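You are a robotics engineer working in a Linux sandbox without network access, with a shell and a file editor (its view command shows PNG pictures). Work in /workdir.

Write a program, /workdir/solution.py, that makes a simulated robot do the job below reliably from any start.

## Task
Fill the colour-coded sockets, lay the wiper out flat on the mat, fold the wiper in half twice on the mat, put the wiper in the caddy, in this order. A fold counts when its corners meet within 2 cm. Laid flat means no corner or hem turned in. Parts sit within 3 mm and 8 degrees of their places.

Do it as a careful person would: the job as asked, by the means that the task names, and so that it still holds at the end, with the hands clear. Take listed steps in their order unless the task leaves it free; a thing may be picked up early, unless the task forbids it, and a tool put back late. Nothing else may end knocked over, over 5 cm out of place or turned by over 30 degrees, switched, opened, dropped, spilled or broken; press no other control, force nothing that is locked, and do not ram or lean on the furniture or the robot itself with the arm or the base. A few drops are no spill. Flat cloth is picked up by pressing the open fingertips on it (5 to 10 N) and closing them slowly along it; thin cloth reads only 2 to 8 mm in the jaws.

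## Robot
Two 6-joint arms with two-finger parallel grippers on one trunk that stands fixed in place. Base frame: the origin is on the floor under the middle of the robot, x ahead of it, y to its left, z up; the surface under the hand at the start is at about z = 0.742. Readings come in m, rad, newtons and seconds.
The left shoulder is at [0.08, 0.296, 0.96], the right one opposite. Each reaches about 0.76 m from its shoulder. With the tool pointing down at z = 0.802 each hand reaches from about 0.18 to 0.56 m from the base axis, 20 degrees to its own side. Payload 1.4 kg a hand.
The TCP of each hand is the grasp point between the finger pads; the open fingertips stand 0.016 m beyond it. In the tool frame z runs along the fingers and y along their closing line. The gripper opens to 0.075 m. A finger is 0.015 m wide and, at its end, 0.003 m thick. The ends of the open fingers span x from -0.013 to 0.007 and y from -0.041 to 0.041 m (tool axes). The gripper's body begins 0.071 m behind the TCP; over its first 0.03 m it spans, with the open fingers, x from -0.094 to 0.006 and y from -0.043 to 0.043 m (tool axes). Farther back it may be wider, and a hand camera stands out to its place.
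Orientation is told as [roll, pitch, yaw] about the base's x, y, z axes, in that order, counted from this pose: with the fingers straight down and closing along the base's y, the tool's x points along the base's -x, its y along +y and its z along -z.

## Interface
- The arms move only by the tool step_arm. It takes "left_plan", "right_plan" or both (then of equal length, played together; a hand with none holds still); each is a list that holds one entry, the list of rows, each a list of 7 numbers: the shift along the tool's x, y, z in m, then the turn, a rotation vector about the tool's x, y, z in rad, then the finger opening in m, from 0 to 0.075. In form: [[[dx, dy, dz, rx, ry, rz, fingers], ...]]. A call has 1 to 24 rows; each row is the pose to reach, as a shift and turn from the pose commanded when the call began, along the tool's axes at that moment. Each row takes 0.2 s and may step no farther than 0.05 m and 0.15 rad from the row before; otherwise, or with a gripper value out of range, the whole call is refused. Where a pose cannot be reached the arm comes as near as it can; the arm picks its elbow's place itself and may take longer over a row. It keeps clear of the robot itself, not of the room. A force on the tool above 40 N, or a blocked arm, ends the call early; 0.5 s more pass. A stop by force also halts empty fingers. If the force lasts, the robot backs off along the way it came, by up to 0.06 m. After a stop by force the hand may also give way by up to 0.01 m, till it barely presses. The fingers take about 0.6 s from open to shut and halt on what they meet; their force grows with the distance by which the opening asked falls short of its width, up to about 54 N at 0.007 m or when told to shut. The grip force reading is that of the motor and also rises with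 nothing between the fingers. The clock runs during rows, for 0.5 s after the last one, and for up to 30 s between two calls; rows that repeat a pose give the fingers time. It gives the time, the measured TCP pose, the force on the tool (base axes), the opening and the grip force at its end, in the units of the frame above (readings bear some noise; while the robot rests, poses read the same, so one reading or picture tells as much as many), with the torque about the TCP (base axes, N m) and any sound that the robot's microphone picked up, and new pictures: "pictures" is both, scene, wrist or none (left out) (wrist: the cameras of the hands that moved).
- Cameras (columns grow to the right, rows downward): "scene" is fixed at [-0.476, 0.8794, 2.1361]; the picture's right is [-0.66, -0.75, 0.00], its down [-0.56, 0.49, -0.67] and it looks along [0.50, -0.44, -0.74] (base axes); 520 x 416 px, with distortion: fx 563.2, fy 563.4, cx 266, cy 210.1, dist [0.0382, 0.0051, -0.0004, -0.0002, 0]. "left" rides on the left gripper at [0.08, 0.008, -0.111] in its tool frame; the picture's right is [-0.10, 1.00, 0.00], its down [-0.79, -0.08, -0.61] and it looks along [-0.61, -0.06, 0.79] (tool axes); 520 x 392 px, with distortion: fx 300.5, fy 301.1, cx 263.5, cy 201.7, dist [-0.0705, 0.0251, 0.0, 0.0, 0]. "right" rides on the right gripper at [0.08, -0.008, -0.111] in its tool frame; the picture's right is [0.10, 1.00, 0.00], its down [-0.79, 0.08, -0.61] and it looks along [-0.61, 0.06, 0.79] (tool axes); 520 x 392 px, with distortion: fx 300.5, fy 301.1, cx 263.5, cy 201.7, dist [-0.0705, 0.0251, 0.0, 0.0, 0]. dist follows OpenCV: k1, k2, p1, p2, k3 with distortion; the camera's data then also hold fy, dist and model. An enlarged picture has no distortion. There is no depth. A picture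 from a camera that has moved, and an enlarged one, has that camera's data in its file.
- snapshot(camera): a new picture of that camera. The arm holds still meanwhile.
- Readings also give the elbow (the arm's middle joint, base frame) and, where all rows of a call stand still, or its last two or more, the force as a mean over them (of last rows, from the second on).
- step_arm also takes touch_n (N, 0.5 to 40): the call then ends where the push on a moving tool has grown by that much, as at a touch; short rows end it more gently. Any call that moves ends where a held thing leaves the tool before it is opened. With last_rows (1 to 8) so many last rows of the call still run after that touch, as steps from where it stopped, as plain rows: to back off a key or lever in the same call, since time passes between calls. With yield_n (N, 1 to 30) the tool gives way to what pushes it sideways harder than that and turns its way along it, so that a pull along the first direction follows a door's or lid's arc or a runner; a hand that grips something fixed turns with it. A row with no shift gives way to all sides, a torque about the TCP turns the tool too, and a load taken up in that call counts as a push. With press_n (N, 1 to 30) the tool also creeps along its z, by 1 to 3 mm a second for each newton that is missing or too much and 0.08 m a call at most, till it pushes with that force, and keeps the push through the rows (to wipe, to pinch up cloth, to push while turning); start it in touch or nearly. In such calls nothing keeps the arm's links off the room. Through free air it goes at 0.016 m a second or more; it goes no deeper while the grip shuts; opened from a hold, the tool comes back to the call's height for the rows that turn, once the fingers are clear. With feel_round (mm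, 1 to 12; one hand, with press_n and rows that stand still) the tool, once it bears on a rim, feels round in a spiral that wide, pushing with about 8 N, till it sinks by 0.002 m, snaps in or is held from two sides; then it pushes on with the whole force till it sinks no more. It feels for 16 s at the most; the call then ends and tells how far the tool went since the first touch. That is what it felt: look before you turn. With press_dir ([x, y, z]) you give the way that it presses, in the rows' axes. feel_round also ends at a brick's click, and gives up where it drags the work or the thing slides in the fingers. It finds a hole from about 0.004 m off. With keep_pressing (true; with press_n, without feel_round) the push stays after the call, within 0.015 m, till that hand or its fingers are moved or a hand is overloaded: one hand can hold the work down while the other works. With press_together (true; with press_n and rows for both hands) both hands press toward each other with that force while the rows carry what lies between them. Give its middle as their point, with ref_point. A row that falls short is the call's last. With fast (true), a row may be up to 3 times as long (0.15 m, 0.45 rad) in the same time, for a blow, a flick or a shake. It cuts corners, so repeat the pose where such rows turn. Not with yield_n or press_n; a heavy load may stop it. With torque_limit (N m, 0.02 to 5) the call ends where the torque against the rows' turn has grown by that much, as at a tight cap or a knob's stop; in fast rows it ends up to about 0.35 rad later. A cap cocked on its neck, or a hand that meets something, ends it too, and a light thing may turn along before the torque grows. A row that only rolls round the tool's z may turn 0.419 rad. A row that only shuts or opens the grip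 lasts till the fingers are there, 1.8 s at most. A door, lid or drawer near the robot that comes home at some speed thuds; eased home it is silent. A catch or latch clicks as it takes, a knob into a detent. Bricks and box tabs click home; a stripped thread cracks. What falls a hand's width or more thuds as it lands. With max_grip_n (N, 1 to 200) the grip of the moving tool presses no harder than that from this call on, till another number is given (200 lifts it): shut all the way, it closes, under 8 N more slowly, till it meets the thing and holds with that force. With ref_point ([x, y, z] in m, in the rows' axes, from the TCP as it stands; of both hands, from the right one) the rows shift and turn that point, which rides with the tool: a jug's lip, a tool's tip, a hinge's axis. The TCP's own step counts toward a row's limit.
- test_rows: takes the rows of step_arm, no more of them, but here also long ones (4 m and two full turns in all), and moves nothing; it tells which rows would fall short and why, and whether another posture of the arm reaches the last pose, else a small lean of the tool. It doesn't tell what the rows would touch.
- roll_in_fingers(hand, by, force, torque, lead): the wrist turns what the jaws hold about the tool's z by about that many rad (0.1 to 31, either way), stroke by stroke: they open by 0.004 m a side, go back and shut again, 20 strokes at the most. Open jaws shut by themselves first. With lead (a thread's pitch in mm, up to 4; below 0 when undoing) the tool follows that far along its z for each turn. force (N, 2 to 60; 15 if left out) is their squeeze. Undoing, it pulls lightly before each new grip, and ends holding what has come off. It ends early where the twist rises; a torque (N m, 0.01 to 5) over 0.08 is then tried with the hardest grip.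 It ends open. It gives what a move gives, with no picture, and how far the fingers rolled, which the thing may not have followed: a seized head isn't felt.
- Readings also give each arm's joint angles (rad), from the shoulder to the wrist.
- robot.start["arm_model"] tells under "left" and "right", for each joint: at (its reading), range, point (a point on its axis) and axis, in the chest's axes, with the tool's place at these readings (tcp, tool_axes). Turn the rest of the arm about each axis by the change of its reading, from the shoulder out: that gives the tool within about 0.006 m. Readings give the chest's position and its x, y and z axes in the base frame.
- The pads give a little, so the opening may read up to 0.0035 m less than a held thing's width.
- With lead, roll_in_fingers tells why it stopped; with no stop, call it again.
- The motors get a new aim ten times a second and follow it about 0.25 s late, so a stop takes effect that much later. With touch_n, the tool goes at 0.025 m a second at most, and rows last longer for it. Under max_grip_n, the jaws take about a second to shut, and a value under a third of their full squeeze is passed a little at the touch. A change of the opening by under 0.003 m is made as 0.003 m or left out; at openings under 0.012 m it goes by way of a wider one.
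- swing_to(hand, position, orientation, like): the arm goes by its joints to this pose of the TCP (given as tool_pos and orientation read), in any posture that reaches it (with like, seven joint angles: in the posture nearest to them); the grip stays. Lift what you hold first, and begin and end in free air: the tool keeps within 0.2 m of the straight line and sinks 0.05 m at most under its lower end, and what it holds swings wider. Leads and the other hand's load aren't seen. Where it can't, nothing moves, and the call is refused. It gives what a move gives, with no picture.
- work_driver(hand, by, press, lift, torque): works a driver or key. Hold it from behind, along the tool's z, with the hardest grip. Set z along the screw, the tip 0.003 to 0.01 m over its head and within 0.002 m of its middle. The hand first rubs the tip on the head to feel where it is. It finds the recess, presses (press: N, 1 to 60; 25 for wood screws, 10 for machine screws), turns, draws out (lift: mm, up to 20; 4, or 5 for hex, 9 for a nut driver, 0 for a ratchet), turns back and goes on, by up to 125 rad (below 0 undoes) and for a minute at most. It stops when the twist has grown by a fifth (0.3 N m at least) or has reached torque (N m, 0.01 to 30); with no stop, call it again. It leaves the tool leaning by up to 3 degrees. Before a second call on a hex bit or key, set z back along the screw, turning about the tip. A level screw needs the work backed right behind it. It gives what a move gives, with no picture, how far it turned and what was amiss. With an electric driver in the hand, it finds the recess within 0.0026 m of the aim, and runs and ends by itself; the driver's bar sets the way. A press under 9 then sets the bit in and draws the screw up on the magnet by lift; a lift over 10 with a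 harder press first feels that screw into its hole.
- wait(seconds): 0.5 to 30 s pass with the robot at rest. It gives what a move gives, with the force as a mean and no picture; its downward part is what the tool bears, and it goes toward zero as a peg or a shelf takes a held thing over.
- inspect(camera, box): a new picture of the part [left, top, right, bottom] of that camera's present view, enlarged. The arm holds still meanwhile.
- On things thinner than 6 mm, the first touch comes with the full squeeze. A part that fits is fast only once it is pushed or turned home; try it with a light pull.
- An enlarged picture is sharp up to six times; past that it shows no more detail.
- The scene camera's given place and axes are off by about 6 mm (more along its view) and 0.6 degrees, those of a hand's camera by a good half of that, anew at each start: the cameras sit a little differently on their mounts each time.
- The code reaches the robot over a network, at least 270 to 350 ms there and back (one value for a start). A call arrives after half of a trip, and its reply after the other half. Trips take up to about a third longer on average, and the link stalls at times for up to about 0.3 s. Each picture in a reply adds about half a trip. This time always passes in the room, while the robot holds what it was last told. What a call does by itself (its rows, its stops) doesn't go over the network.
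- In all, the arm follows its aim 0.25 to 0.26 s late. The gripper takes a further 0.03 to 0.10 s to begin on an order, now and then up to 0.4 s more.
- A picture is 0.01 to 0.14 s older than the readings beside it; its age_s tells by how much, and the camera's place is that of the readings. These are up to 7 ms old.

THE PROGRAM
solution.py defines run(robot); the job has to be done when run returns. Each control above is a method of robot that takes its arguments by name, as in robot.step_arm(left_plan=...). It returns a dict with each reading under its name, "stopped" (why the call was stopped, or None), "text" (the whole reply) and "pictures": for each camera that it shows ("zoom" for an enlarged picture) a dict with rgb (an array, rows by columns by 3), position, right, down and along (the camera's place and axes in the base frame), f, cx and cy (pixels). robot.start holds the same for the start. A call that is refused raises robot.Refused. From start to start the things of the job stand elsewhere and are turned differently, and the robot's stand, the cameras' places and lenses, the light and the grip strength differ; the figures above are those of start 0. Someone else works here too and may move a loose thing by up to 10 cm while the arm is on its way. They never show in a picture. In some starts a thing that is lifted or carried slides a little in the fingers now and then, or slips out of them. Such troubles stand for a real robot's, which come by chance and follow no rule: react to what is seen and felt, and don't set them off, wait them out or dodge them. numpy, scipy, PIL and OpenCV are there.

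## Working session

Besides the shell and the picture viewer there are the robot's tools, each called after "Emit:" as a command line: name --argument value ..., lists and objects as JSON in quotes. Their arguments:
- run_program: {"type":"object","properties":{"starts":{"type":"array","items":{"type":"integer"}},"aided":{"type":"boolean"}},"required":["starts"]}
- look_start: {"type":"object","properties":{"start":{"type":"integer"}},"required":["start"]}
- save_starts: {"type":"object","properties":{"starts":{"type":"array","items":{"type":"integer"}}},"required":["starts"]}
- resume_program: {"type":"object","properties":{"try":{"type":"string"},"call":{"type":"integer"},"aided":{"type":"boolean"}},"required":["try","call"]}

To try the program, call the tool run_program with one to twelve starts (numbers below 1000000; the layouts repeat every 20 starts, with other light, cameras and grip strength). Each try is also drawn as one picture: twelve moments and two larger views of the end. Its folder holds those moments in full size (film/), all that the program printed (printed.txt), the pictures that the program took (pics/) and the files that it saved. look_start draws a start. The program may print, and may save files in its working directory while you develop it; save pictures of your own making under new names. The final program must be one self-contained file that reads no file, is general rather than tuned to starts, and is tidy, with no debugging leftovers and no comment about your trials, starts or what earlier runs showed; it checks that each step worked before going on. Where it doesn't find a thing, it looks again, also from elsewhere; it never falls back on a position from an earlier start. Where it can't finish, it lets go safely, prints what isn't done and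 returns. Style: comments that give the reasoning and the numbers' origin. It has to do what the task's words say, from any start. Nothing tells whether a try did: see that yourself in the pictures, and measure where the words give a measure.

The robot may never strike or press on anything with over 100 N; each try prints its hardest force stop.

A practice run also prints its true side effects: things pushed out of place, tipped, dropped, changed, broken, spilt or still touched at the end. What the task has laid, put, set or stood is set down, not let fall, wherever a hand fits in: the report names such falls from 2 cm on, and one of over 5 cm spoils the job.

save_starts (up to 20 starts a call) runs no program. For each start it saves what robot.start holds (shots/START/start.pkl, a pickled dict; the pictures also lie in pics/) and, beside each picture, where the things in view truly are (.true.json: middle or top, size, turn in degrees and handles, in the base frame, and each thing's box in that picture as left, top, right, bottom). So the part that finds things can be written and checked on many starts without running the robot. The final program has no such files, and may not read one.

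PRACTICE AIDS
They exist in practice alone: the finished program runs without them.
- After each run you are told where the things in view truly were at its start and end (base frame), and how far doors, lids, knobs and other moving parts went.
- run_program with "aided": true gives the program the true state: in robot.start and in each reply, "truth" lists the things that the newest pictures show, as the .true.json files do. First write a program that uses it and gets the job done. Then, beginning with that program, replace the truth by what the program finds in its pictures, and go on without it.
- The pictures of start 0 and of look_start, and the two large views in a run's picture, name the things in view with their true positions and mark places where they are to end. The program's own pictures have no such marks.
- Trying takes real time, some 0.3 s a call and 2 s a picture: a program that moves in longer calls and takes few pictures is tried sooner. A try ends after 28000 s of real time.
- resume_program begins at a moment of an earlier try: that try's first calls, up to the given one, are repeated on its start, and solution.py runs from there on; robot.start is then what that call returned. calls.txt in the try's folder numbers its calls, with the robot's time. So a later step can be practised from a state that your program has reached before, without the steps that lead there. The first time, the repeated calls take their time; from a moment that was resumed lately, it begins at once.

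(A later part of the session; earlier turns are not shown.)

```bash
cd /workdir && ls && wc -l src/*.py dev.py ecloth.py off.py && cat mk.sh && cat src/10_geometry.py src/15_vision.py
```

```text
__pycache__
base.py
dev.py
e1.py
e2.py
e3.py
e4.py
e5.py
e6.py
e7.py
e8.py
e9.py
ecloth.py
kin.py
lib.py
mk.sh
montage.py
off.py
p1.py
p2.py
p3.py
p4.py
pics
runs
shots
show.py
solution.py
src
start0
t1.py
t10.py
t11.py
t2.py
t3.py
t4.py
t5.py
t6.py
t7.py
t8.py
t9.py
tmp
two.py
vis.py
  158 src/10_geometry.py
   79 src/15_vision.py
  313 src/20_arm.py
  197 src/30_mat.py
  235 src/50_parts.py
  362 src/55_kitting.py
   58 dev.py
   71 ecloth.py
   30 off.py
 1503 total
#!/bin/bash
# mk.sh exp.py... -> solution.py with the dev harness ; lib.py for offline use
cat src/[1-8]*.py > lib.py
cat lib.py dev.py "$@" > solution.py
python3 -m py_compile solution.py
import copy

import cv2
import numpy as np
from scipy import ndimage
from scipy.optimize import least_squares
from scipy.spatial.transform import Rotation

# ---------------------------------------------------------------------------------------------
# Geometry and cameras
# ---------------------------------------------------------------------------------------------

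MAT_Z = 0.742                       # the work surface, as given
TABLE_Z = MAT_Z - 0.002             # the mat is 2 mm thick
OPEN = 0.075                        # the widest opening of the fingers
TIP = np.array([0.0, 0.0, 0.016])   # the fingertips in the tool frame; all poses below are theirs
DOWN = np.diag([-1.0, 1.0, -1.0])   # the tool's axes at roll = pitch = yaw = 0
UP = np.array([0.0, 0.0, 1.0])


class Unfinished(Exception):
    """A step can't be done; the text says why."""


def turn(rotvec):
    return Rotation.from_rotvec(rotvec).as_matrix()


def rotvec(matrix):
    return Rotation.from_matrix(matrix).as_rotvec()


def unit(v):
    v = np.asarray(v, float)
    return v / np.linalg.norm(v, axis=-1, keepdims=True)


def dist(a, b):
    return np.linalg.norm(np.asarray(a, float) - b, axis=-1)


def wrap(value, period=2 * np.pi):
    return (value + period / 2) % period - period / 2


def heading(angle):
    return np.array([np.cos(angle), np.sin(angle)])


def angle_of(v):
    return float(np.arctan2(v[1], v[0]))


def across(v):
    """The plane vector a quarter turn to the left of v."""
    return np.stack([-v[..., 1], v[..., 0]], -1)


def at(xy, z):
    """Plane points with a height added."""
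    xy = np.asarray(xy, float)[..., :2]
    return np.concatenate([xy, np.broadcast_to(z, xy.shape[:-1])[..., None]], -1)


def orthonormal(matrix):
    u, _, vt = np.linalg.svd(matrix)
    return u @ vt


def tool(yaw, tilt=0.0, roll=0.0):
    """Tool axes for a hand that faces `yaw`, its fingers leaning that way by `tilt`."""
    return Rotation.from_euler("ZYX", [yaw, -tilt, roll]).as_matrix() @ DOWN


def between(a, b, share):
    """The pose (place, axes) that share of the way from pose a to pose b."""
    return a[0] + share * (b[0] - a[0]), a[1] @ turn(share * rotvec(a[1].T @ b[1]))


class Camera:
    """A picture together with the pose and lens that took it."""

    def __init__(self, picture):
        self.rgb = picture["rgb"]
        self.p = np.array(picture["position"], float)
        self.R = orthonormal(np.stack([picture["right"], picture["down"], picture["along"]], 1))
        self.f = picture["f"]
        self.K = np.array([[self.f, 0, picture["cx"]], [0, picture.get("fy", self.f), picture["cy"]], [0, 0, 1.0]])
        self.lens = np.array(picture.get("dist", np.zeros(5)), float)
        self.clear = np.ones(self.rgb.shape[:2], bool)      # the pixels that the robot doesn't hide

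    def placed(self, p, R):
        other = copy.copy(self)
        other.p, other.R = p, R
        return other

    def nudged(self, step):
        """Shifted by step[:3] and turned by step[3:] about its own place, in base axes."""
        return self.placed(self.p + step[:3], turn(step[3:6]) @ self.R)

    def pixel(self, points):
        q = (np.asarray(points, float) - self.p) @ self.R
        depth = np.maximum(q[..., 2], 1e-4)
        x, y = q[..., 0] / depth, q[..., 1] / depth
        r2 = np.minimum(x * x + y * y, 3.0)     # the lens polynomial means nothing far outside
        k1, k2, p1, p2, k3 = self.lens
        gain = 1 + r2 * (k1 + r2 * (k2 + r2 * k3))
        xd = x * gain + 2 * p1 * x * y + p2 * (r2 + 2 * x * x)
        yd = y * gain + p1 * (r2 + 2 * y * y) + 2 * p2 * x * y
        return np.stack([self.K[0, 0] * xd + self.K[0, 2], self.K[1, 1] * yd + self.K[1, 2]], -1)

    def ray(self, pixels):
        pixels = np.asarray(pixels, float)
        flat = cv2.undistortPoints(pixels.reshape(-1, 1, 2), self.K, self.lens).reshape(pixels.shape)
        return at(flat, 1.0) @ self.R.T

    def on_plane(self, pixels, z):
        d = self.ray(pixels)
        return (self.p + d * ((z - self.p[2]) / np.minimum(d[..., 2], -1e-3))[..., None])[..., :2]

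    def inside(self, pixels, margin=2):
        height, width = self.rgb.shape[:2]
        return ((pixels >= margin) & (pixels <= [width - 1 - margin, height - 1 - margin])).all(-1)

    def sample(self, image, points):
        """Values of an image of this camera where the points appear (0 outside it)."""
        return sample(image, self.pixel(points))


def sample(image, pixels):
    pixels = np.clip(pixels, -10, 1e4)
    rows = [pixels[..., 1], pixels[..., 0]]
    image = np.asarray(image, np.float32)
    if image.ndim == 2:
        return ndimage.map_coordinates(image, rows, order=1)
    return np.stack([ndimage.map_coordinates(image[..., c], rows, order=1) for c in range(image.shape[2])], -1)


def smooth(image, sigma):
    return cv2.GaussianBlur(np.asarray(image, np.float32), (0, 0), sigma)


def disc(radius):
    return cv2.getStructuringElement(cv2.MORPH_ELLIPSE, (2 * radius + 1, 2 * radius + 1))


def opened(mask, radius):
    return cv2.morphologyEx(mask.astype(np.uint8), cv2.MORPH_OPEN, disc(radius)) > 0


def grown(mask, radius):
    return cv2.dilate(mask.astype(np.uint8), disc(radius)) > 0


def plane_grid(centre, half, step):
    """Plane points round a centre; the first index runs along x, the second along y."""
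    axes = [c + np.arange(-h, h + step / 2, step) for c, h in zip(centre, np.broadcast_to(half, 2))]
    return np.stack(np.meshgrid(*axes, indexing="ij"), -1)


# ---------------------------------------------------------------------------------------------
# Colours and edges
# ---------------------------------------------------------------------------------------------

def tints(rgb):
    """log(red / green) and log(green / blue): light and shade change them little."""
    red, green, blue = np.moveaxis(np.log(np.asarray(rgb, np.float32) + 8), -1, 0)
    return red - green, green - blue


def colour_masks(rgb):
    """Where a picture shows each of the five colours of the code.

    Their tints are about: red (1, 0.3), green (-0.5, 0.6), blue (-0.3, -0.4), yellow (0.3, 1),
    brown (0.25, 0.45).  Brown lies so near the table's (0.13, 0.22) that it is judged against it.
    """
    a, b = tints(smooth(rgb, 0.7))
    table = (a > 0.03) & (a < 0.2) & (b > 0.1) & (b < 0.32) & (rgb[..., 0] > 90)
    table_a, table_b = (np.median(a[table]), np.median(b[table])) if table.mean() > 0.03 else (0.13, 0.22)
    warmer = 0.5 * (a - table_a) + 0.87 * (b - table_b)
    return {"red": (a > 0.5) & (a > b), "green": (a < -0.08) & (b > 0.25), "blue": b < -0.17,
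            "yellow": (b > 0.6) & (a > 0.05) & (a < b),
            "brown": (warmer > 0.12) & (b <= 0.6) & (a > 0.35 * b) & (a < 1.1 * b)}


def edge_profile(camera, pixels, normals, reach):
    """How sharply the colour changes along each normal, at half-pixel steps within `reach`."""
    if not hasattr(camera, "shades"):
        rgb = smooth(camera.rgb, 0.8)
        camera.shades = np.stack([0.7 * np.log(rgb.mean(-1) + 8), *tints(rgb)], -1)
    steps = np.arange(-reach - 1, reach + 1.01, 0.5)
    spots = pixels[:, None] + steps[:, None] * normals[:, None]
    shades = sample(camera.shades, spots)
    seen = sample(camera.clear, spots) > 0.99
    change = np.linalg.norm(shades[:, 4:] - shades[:, :-4], axis=-1)
    return steps[2:-2], change * (seen[:, 4:] & seen[:, :-4])


def fit_edges(camera, model, guess, spread, reaches):
    """Fits a wire model to the edges in a picture.

    model(x) gives points on its edges and points a little farther along them.  x stays near `guess`
    by `spread`; edges are sought within each of `reaches` (m) in turn.  Returns x and the share
    of the points in view that lie on an edge.
    """
    guess, spread = np.array(guess, float), np.array(spread, float)
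    x, share = guess, 0.0
    for reach in reaches:
        points, onward = model(x)
        pixels = camera.pixel(points)
        normals = unit(across(camera.pixel(onward) - pixels) + 1e-9)
        scale = camera.f / np.median(dist(points, camera.p))        # pixels per metre
        steps, change = edge_profile(camera, pixels, normals, max(2, round(reach * scale)))
        # Of two edges the nearer is the likelier, however strong the other is.
        peaks = (change[:, 1:-1] >= change[:, :-2]) & (change[:, 1:-1] > change[:, 2:]) & (change[:, 1:-1] > 0.04)
        worth = peaks * np.sqrt(np.minimum(change[:, 1:-1], 0.4)) * (1 - 0.5 * (steps[1:-1] / steps[-1]) ** 2)
        best, each = worth.argmax(1) + 1, np.arange(len(pixels))
        low, top, high = (change[each, best + k] for k in (-1, 0, 1))
        offsets = steps[best] + 0.25 * (high - low) / np.maximum(2 * top - low - high, 1e-6)
        found = worth.any(1)
        if found.sum() < 12:
            return x, 0.0
        targets = (pixels + offsets[:, None] * normals)[found]
        width = max(0.5, 0.2 * reach * scale)

        def gaps(x):
            return ((camera.pixel(model(x)[0][found]) - targets) * normals[found]).sum(1)

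        def misfit(z):
            # Neighbouring points err alike, so each counts for a third.  Far ones are other edges.
            u = gaps(guess + z * spread) / width
            return np.r_[u / np.sqrt(3 * (1 + u * u / 2)), z]

        x = guess + spread * least_squares(misfit, (x - guess) / spread, diff_step=None, max_nfev=6).x
        in_view = (sample(camera.clear, pixels) > 0.99).sum()
        share = (np.abs(gaps(x)) < max(0.8, 0.0004 * scale)).sum() / max(in_view, found.sum())
    return x, share
```

```bash
cd /workdir && cat src/20_arm.py
```

```text
# ---------------------------------------------------------------------------------------------
# The arms: joint model, calibration and motion
# ---------------------------------------------------------------------------------------------

JOINTS = [0, 1, 3, 4, 5, 6]     # of the seven angles read, the third belongs to no joint
DEG = np.pi / 180

# What is unknown of an arm, as (typical value, spread); both come from fitting this model to
# pictures of the mat's grid.  The wrist's zero points are by far the largest part.
ERRORS = np.array(
    [(0, s * DEG) for s in (0.7, 0.7, 0.7, 4, 2, 3)]                    # 0-5   joint zeros
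    + [(0, s) for s in (0.02, 0.015, 0.004)]                            # 6-8   place of the arm's foot
    + [(0, 0.4 * DEG), (-0.9 * DEG, 0.3 * DEG)]                         # 9-10  lean of that foot
    + [(0, s) for s in (0.003, 0.003, 0.005)]                           # 11-13 camera on its mount
    + [(0, 0.3 * DEG)] * 3                                              # 14-16 turn of that camera
    + [(0.33 * DEG, 0.15 * DEG)] * 2                                    # 17-18 wrist sag per N m
    + [(0.16 * DEG, 0.06 * DEG)])                                       # 19    half the gears' play
STIFFNESS = np.array([80, 80, 80, 12, 12, 12])   # N m per rad, from pressing on the mat
# The open fingers' corners that the camera sees outermost: the opening and one finger's thickness apart.
APEXES = np.array([[0.0065, -0.039, -0.0012], [0.0065, 0.039, -0.0012]])
# Hulls of a shut finger and of the gripper's body, from the fingertips, as the hand's camera shows them.
FINGER = np.array([(x, y, z) for z, far, thick in ((0.001, -0.004, 0.004), (-0.08, -0.068, 0.028))
                   for x in (0.0075, far) for y in (-0.001, thick)])
PALM = np.array([(x, y, z) for x, z, half in ((0.01, -0.073, 0.068), (-0.06, -0.065, 0.068), (-0.06, -0.125, 0.07),
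                                              (0.01, -0.11, 0.05)) for y in (-half, half)])


class Arm:
    """Turns what one arm reads into where its hand truly is, and back."""

    def __init__(self, start, name):
        self.name = name
        self.side = 1 if name == "left" else -1
        model = start["arm_model"][name]
        origin, axes = np.array(start["chest position"]), np.array(start["chest axes"]).T
        self.home = np.array(model["at"])[JOINTS]
        self.limits = np.array(model["range"])[JOINTS]
        self.pivots = origin + np.array(model["point"])[JOINTS] @ axes.T
        self.axes = unit(np.array(model["axis"])[JOINTS] @ axes.T)
        self.home_R = orthonormal(axes @ np.array(model["tool_axes"]).T)
        self.home_p = origin + axes @ model["tcp"] + self.home_R @ TIP
        self.foot = self.pivots[0, :2]

        self.errors = ERRORS[:, 0].copy()
        self.sightings = []         # (joint angles, their last directions, camera as read, camera as seen)
        self.apex_rays = None       # directions of the open fingertips in the camera's frame
        self.q = self.home
        self.way = np.zeros(6)
        self.read(start)
        self.command = self.read_p, self.read_R
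        self.gap = OPEN
        camera = Camera(start["pictures"][name])
        self.lens = camera
        self.mount_p = self.read_R.T @ (camera.p - self.read_p)
        self.mount_R = self.read_R.T @ camera.R

    def read(self, reply):
        def value(key):
            return np.array(reply[f"{self.name}_{key}"], float)

        q = value("joint angles")[JOINTS]
        self.way = np.clip(self.way + (q - self.q) / 0.003, -1, 1)     # the play is crossed in about 0.006 rad
        self.q = q
        self.read_R = Rotation.from_euler("xyz", value("orientation")).as_matrix() @ DOWN
        self.read_p = value("tool_pos") + self.read_R @ TIP
        self.force = value("ft_force")
        self.width = float(value("finger_gap"))

    def chain(self, q):
        """Fingertip pose, joint axes and joint points at the angles q (which may be stacked)."""
        R, t = np.eye(3), np.zeros(3)
        axes, pivots = [], []
        for j in range(6):
            axes.append(np.broadcast_to(R @ self.axes[j], q.shape[:-1] + (3,)))
            pivots.append(np.broadcast_to(R @ self.pivots[j] + t, q.shape[:-1] + (3,)))
            R = R @ turn((q[..., j, None] - self.home[j]) * self.axes[j])
            t = pivots[-1] - R @ self.pivots[j]
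        return R @ self.home_p + t, R @ self.home_R, np.stack(axes, -2), np.stack(pivots, -2)

    def correct(self, p, R, q, way=0.0, errors=None):
        """The true fingertip pose for a pose read at the angles q."""
        e = self.errors if errors is None else errors
        p0, R0, axes, pivots = self.chain(q)
        # The hand's weight (about 0.7 kg, 0.1 m behind the tips, and two 0.4 kg motors) bends the
        # wrist and, where it outweighs friction, settles which side of its play a joint rests on.
        arm = 0.7 * ((p0 + R0 @ [-0.04, 0, -0.106])[..., None, :] - pivots)
        arm[..., 3, :] += 0.4 * (pivots[..., 4, :] + pivots[..., 5, :] - 2 * pivots[..., 3, :])
        arm[..., 4, :] += 0.4 * (pivots[..., 5, :] - pivots[..., 4, :])
        load = (np.cross(arm, -9.81 * UP) * axes).sum(-1) * [1, 0, 0, 1, 1, 1]
        play = e[19] * np.tanh((load - 0.05 * way) / 0.04) * [1, 0, 0, 1, 1, 1]
        p1, R1, _, _ = self.chain(q + e[:6] + load * [0, 0, 0, e[17], e[18], 0] + play)
        lean = turn([e[9], e[10], 0])
        change = lean @ R1 @ np.swapaxes(R0, -1, -2)
        p1 = self.pivots[0] + (p1 - self.pivots[0]) @ lean.T + e[6:9]
        return p1 + (change @ (p - p0)[..., None])[..., 0], change @ R

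    @property
    def pose(self):
        return self.correct(self.read_p, self.read_R, self.q, self.way)

    def mount(self, errors=None):
        """The camera's true place and axes in the fingertips' frame."""
        e = self.errors if errors is None else errors
        return self.mount_p + e[11:14], turn(e[14:17]) @ self.mount_R

    def camera_at(self, p, R, camera=None):
        """This hand's camera with the fingertips truly at the given pose."""
        mount_p, mount_R = self.mount()
        return (camera or self.lens).placed(p + R @ mount_p, R @ mount_R)

    def pose_of(self, camera):
        """The fingertip pose that goes with a true pose of this hand's camera."""
        mount_p, mount_R = self.mount()
        R = camera.R @ mount_R.T
        return camera.p - R @ mount_p, R

    def true_camera(self, picture):
        camera = Camera(picture)
        R = camera.R @ self.mount_R.T
        p = camera.p - R @ self.mount_p
        true = self.camera_at(*self.correct(p, R, self.q, self.way), camera)
        true.reading = self.q, self.way, p, R
        true.clear = self.unhidden(camera, self.width)
        return true

    def unhidden(self, camera, opening):
        """The pixels of this hand's camera that its own gripper leaves free."""
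        view = self.camera_at(np.zeros(3), np.eye(3), camera)
        hidden = np.zeros(camera.rgb.shape[:2], np.uint8)
        for corners in (FINGER + [0, opening / 2, 0], (FINGER + [0, opening / 2, 0]) * [1, -1, 1], PALM):
            cv2.fillConvexPoly(hidden, cv2.convexHull(np.round(view.pixel(corners)).astype(np.int32)), 1)
        return hidden == 0

    def learn(self, seen):
        """Refits the errors with one more picture whose true pose is known."""
        self.sightings.append((*seen.reading, seen.p, seen.R))
        self.refit()

    def refit(self):
        q, way, p, R, seen_p, seen_R = map(np.array, zip(*self.sightings))

        def misfit(scaled, trust):
            e = ERRORS[:, 0] + scaled * ERRORS[:, 1]
            true_p, true_R = self.correct(p, R, q, way, e)
            mount_p, mount_R = self.mount(e)
            # A grid picture gives the camera's pose to about 0.5 mm and 0.1 degrees.
            each = np.hstack([(true_p + true_R @ mount_p - seen_p) / 0.0005,
                              rotvec(true_R @ mount_R @ np.swapaxes(seen_R, 1, 2)) / (0.1 * DEG)])
            rest = [scaled]
            if self.apex_rays is not None:
                rays = self.apex_rays @ mount_R.T
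                rays = rays / rays[:, 2:]
                apex = mount_p + rays.mean(0) * np.ptp(APEXES[:, 1]) / np.ptp(rays[:, 1])
                rest.append((apex - APEXES.mean(0)) / [0.0005, 0.0004, 0.0008])
            return np.concatenate([(each * trust[:, None]).ravel(), *rest])

        scaled, trust = (self.errors - ERRORS[:, 0]) / ERRORS[:, 1], np.ones(len(q))
        for _ in range(3):      # pictures that disagree with the others count for less each round
            scaled = least_squares(misfit, scaled, args=(trust,), max_nfev=4).x
            each = misfit(scaled, np.ones(len(q)))[:6 * len(q)].reshape(-1, 6)
            trust = 1 / np.sqrt(1 + (each ** 2).mean(1) / 4)
        self.errors = ERRORS[:, 0] + scaled * ERRORS[:, 1]

    def solve(self, p, R, q=None):
        """Joint angles, as read, that truly put the fingertips at the pose; None if out of reach."""
        q = self.q if q is None else q
        for _ in range(25):
            p0, R0, axes, pivots = self.chain(q)
            p1, R1 = self.correct(p0, R0, q)
            miss = np.r_[p - p1, 0.2 * rotvec(R @ R1.T)]        # 0.2 m: about the hand's length
            if np.linalg.norm(miss) < 1e-4:
                return q
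            jacobian = np.vstack([np.cross(axes, p0 - pivots).T, 0.2 * axes.T])
            step = np.linalg.solve(jacobian.T @ jacobian + 1e-5 * np.eye(6), jacobian.T @ miss)
            moved = np.clip(q + step * min(1, 0.5 / np.abs(step).max()), *self.limits.T)
            moved[2] = max(moved[2], 0.3)       # the elbow is straight at about 0.24 rad; stay above it
            if np.abs(moved - q).max() < 1e-5:
                break
            q = moved
        return None

    def strain(self, q, force):
        """By how much the soft joints must be commanded past q to press straight down with a force."""
        p, _, axes, pivots = self.chain(q)
        return -force * np.cross(axes, p - pivots)[:, 2] / STIFFNESS

    def ease(self, p, R):
        """How far (rad) the pose keeps every joint from its end and the elbow from straight."""
        q = self.solve(p, R, self.home)
        if q is None:
            return -1.0
        return min((q - self.limits[:, 0]).min(), (self.limits[:, 1] - q).min(), (q[2] - 0.45) / 2)

    def least_tilt(self, points, yaw, least=0.0):
        """The smallest forward lean of the fingers at which the hand reaches all the points; else 0.7."""
        for tilt in np.arange(least, 0.66, 0.075):
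            if all(self.ease(p, tool(yaw, tilt)) > 0.03 for p in points):
                return tilt
        return 0.7

    def outward(self, point):
        """The direction in which the arm points when it reaches for a point."""
        return angle_of(np.asarray(point)[:2] - self.foot)


class Rig:
    """Both arms and the robot's calls, in true coordinates."""

    def __init__(self, robot):
        self.robot = robot
        self.left, self.right = self.arms = Arm(robot.start, "left"), Arm(robot.start, "right")
        self.scene = Camera(robot.start["pictures"]["scene"])
        self.mat = None             # the mat's middle, once it is found

    def step(self, rows, **options):
        """One call of step_arm; `rows` maps each arm that moves to its rows."""
        plans = {f"{arm.name}_plan": [[[float(v) for v in row] for row in plan]] for arm, plan in rows.items()}
        reply = self.robot.step_arm(**plans, pictures="none", **options)
        for arm in self.arms:
            arm.read(reply)
        for arm, plan in rows.items():
            arm.gap = float(plan[-1][6])
        return reply

    def follow(self, paths, **options):
        """Runs each arm through its list of (place, axes, opening), all lists equally long.

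        A fourth entry, if there is one, is a force (N) with which the tips are to press down there.
        Returns why the robot stopped early, or None.
        """
        aims = {}
        for arm, path in paths.items():
            q, aims[arm] = arm.q, []
            for p, R, gap, *press in path:
                q = arm.solve(p, R, q)
                if q is None:
                    raise Unfinished(f"the {arm.name} hand can't reach {np.round(p, 3)}")
                p, R = arm.chain(q + arm.strain(q, sum(press)))[:2]
                aims[arm].append((p - R @ TIP, R, gap))
        rows = {arm: [(arm.command[0] - arm.command[1] @ TIP, arm.command[1], arm.gap)] for arm in aims}
        for i in range(len(path)):      # rows longer than the robot takes (0.05 m, 0.15 rad) are split
            pairs = {arm: (rows[arm][-1], aims[arm][i]) for arm in aims}
            count = int(max(max(dist(a[0], b[0]) / 0.048, np.linalg.norm(rotvec(a[1].T @ b[1])) / 0.145)
                            for a, b in pairs.values())) + 1
            for arm, (a, b) in pairs.items():
                rows[arm] += [(*between(a, b, (k + 1) / count), b[2]) for k in range(count)]
        for first in range(0, len(rows[arm]) - 1, 24):
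            plans = {}
            for arm, plan in rows.items():
                p0, R0, _ = plan[first]
                plans[arm] = [[*(R0.T @ (p - p0)), *rotvec(R0.T @ R), gap] for p, R, gap in plan[first + 1:first + 25]]
            reply = self.step(plans, **options)
            stopped = reply["stopped"] or ("a row fell short" if "short" in reply["text"] else None)
            for arm, plan in rows.items():
                p, R, _ = plan[:first + 25][-1]
                # After a stop the robot takes the place reached as its command.
                arm.command = (arm.read_p, arm.read_R) if stopped else (p + R @ TIP, R)
            if stopped:
                return stopped
        return None

    def line(self, goals, pace=0.04, hold=0):
        """Straight paths from the commanded poses to the goals, in rows of at most `pace` m."""
        starts, count = {}, 1
        for arm, (p, R, _) in goals.items():
            q = arm.solve(*arm.correct(*arm.command, arm.q))
            starts[arm] = p0, R0 = arm.correct(*arm.command, arm.q if q is None else q)
            count = max(count, dist(p, p0) / pace, np.linalg.norm(rotvec(R0.T @ R)) / min(0.12, 6 * pace))
        shares = np.r_[np.linspace(0, 1, int(np.ceil(count)) + 1)[1:], np.ones(hold)]
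        paths = {}
        for arm, (p, R, gap) in goals.items():
            paths[arm] = [(*between(starts[arm], (p, R), s), arm.gap if gap is None else gap) for s in shares]
        return paths

    def move(self, goals, pace=0.04, hold=0, **options):
        """Moves arms straight to their (place, axes, opening); an opening of None stays."""
        return self.follow(self.line(goals, pace, hold), **options)

    def fly(self, goals, pace=0.04, hold=0, **options):
        """A move that ends in free air, and must not be stopped."""
        stopped = self.move(goals, pace, hold, **options)
        if stopped:
            raise Unfinished(f"a move was cut short: {stopped}")
        for arm in goals:
            # Friction leaves a free hand within 4 mm of its command.  If it is farther off, it is
            # the command that has moved, as it does under a press.
            if dist(arm.command[0], arm.read_p) > 0.006:
                arm.command = arm.read_p, arm.read_R

    def allows(self, arm, poses):
        """Whether the robot would take a hand through these poses; it keeps it clear of its own body."""
        (p0, R0), q, rows = arm.command, arm.q, []
        for p, R in poses:
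            q = arm.solve(p, R, q)
            if q is None:
                return False
            p, R = arm.chain(q)[:2]
            rows.append([float(v) for v in (*(R0.T @ (p - R @ TIP - p0 + R0 @ TIP)), *rotvec(R0.T @ R), arm.gap)])
        text = self.robot.test_rows(**{f"{arm.name}_plan": [rows]})["text"]
        self.said = text
        return "short" not in text

    def grip(self, openings, rows=3, **options):
        """Sets the fingers without moving the arms."""
        return self.step({arm: [[0] * 6 + [gap]] * rows for arm, gap in openings.items()}, **options)

    def look(self, arm, box=None):
        """A picture from a hand, enlarged to `box` if given, with the camera's true pose."""
        if box is None:
            return arm.true_camera(self.robot.snapshot(camera=arm.name)["pictures"][arm.name])
        return arm.true_camera(self.robot.inspect(camera=arm.name, box=[int(v) for v in box])["pictures"]["zoom"])
```

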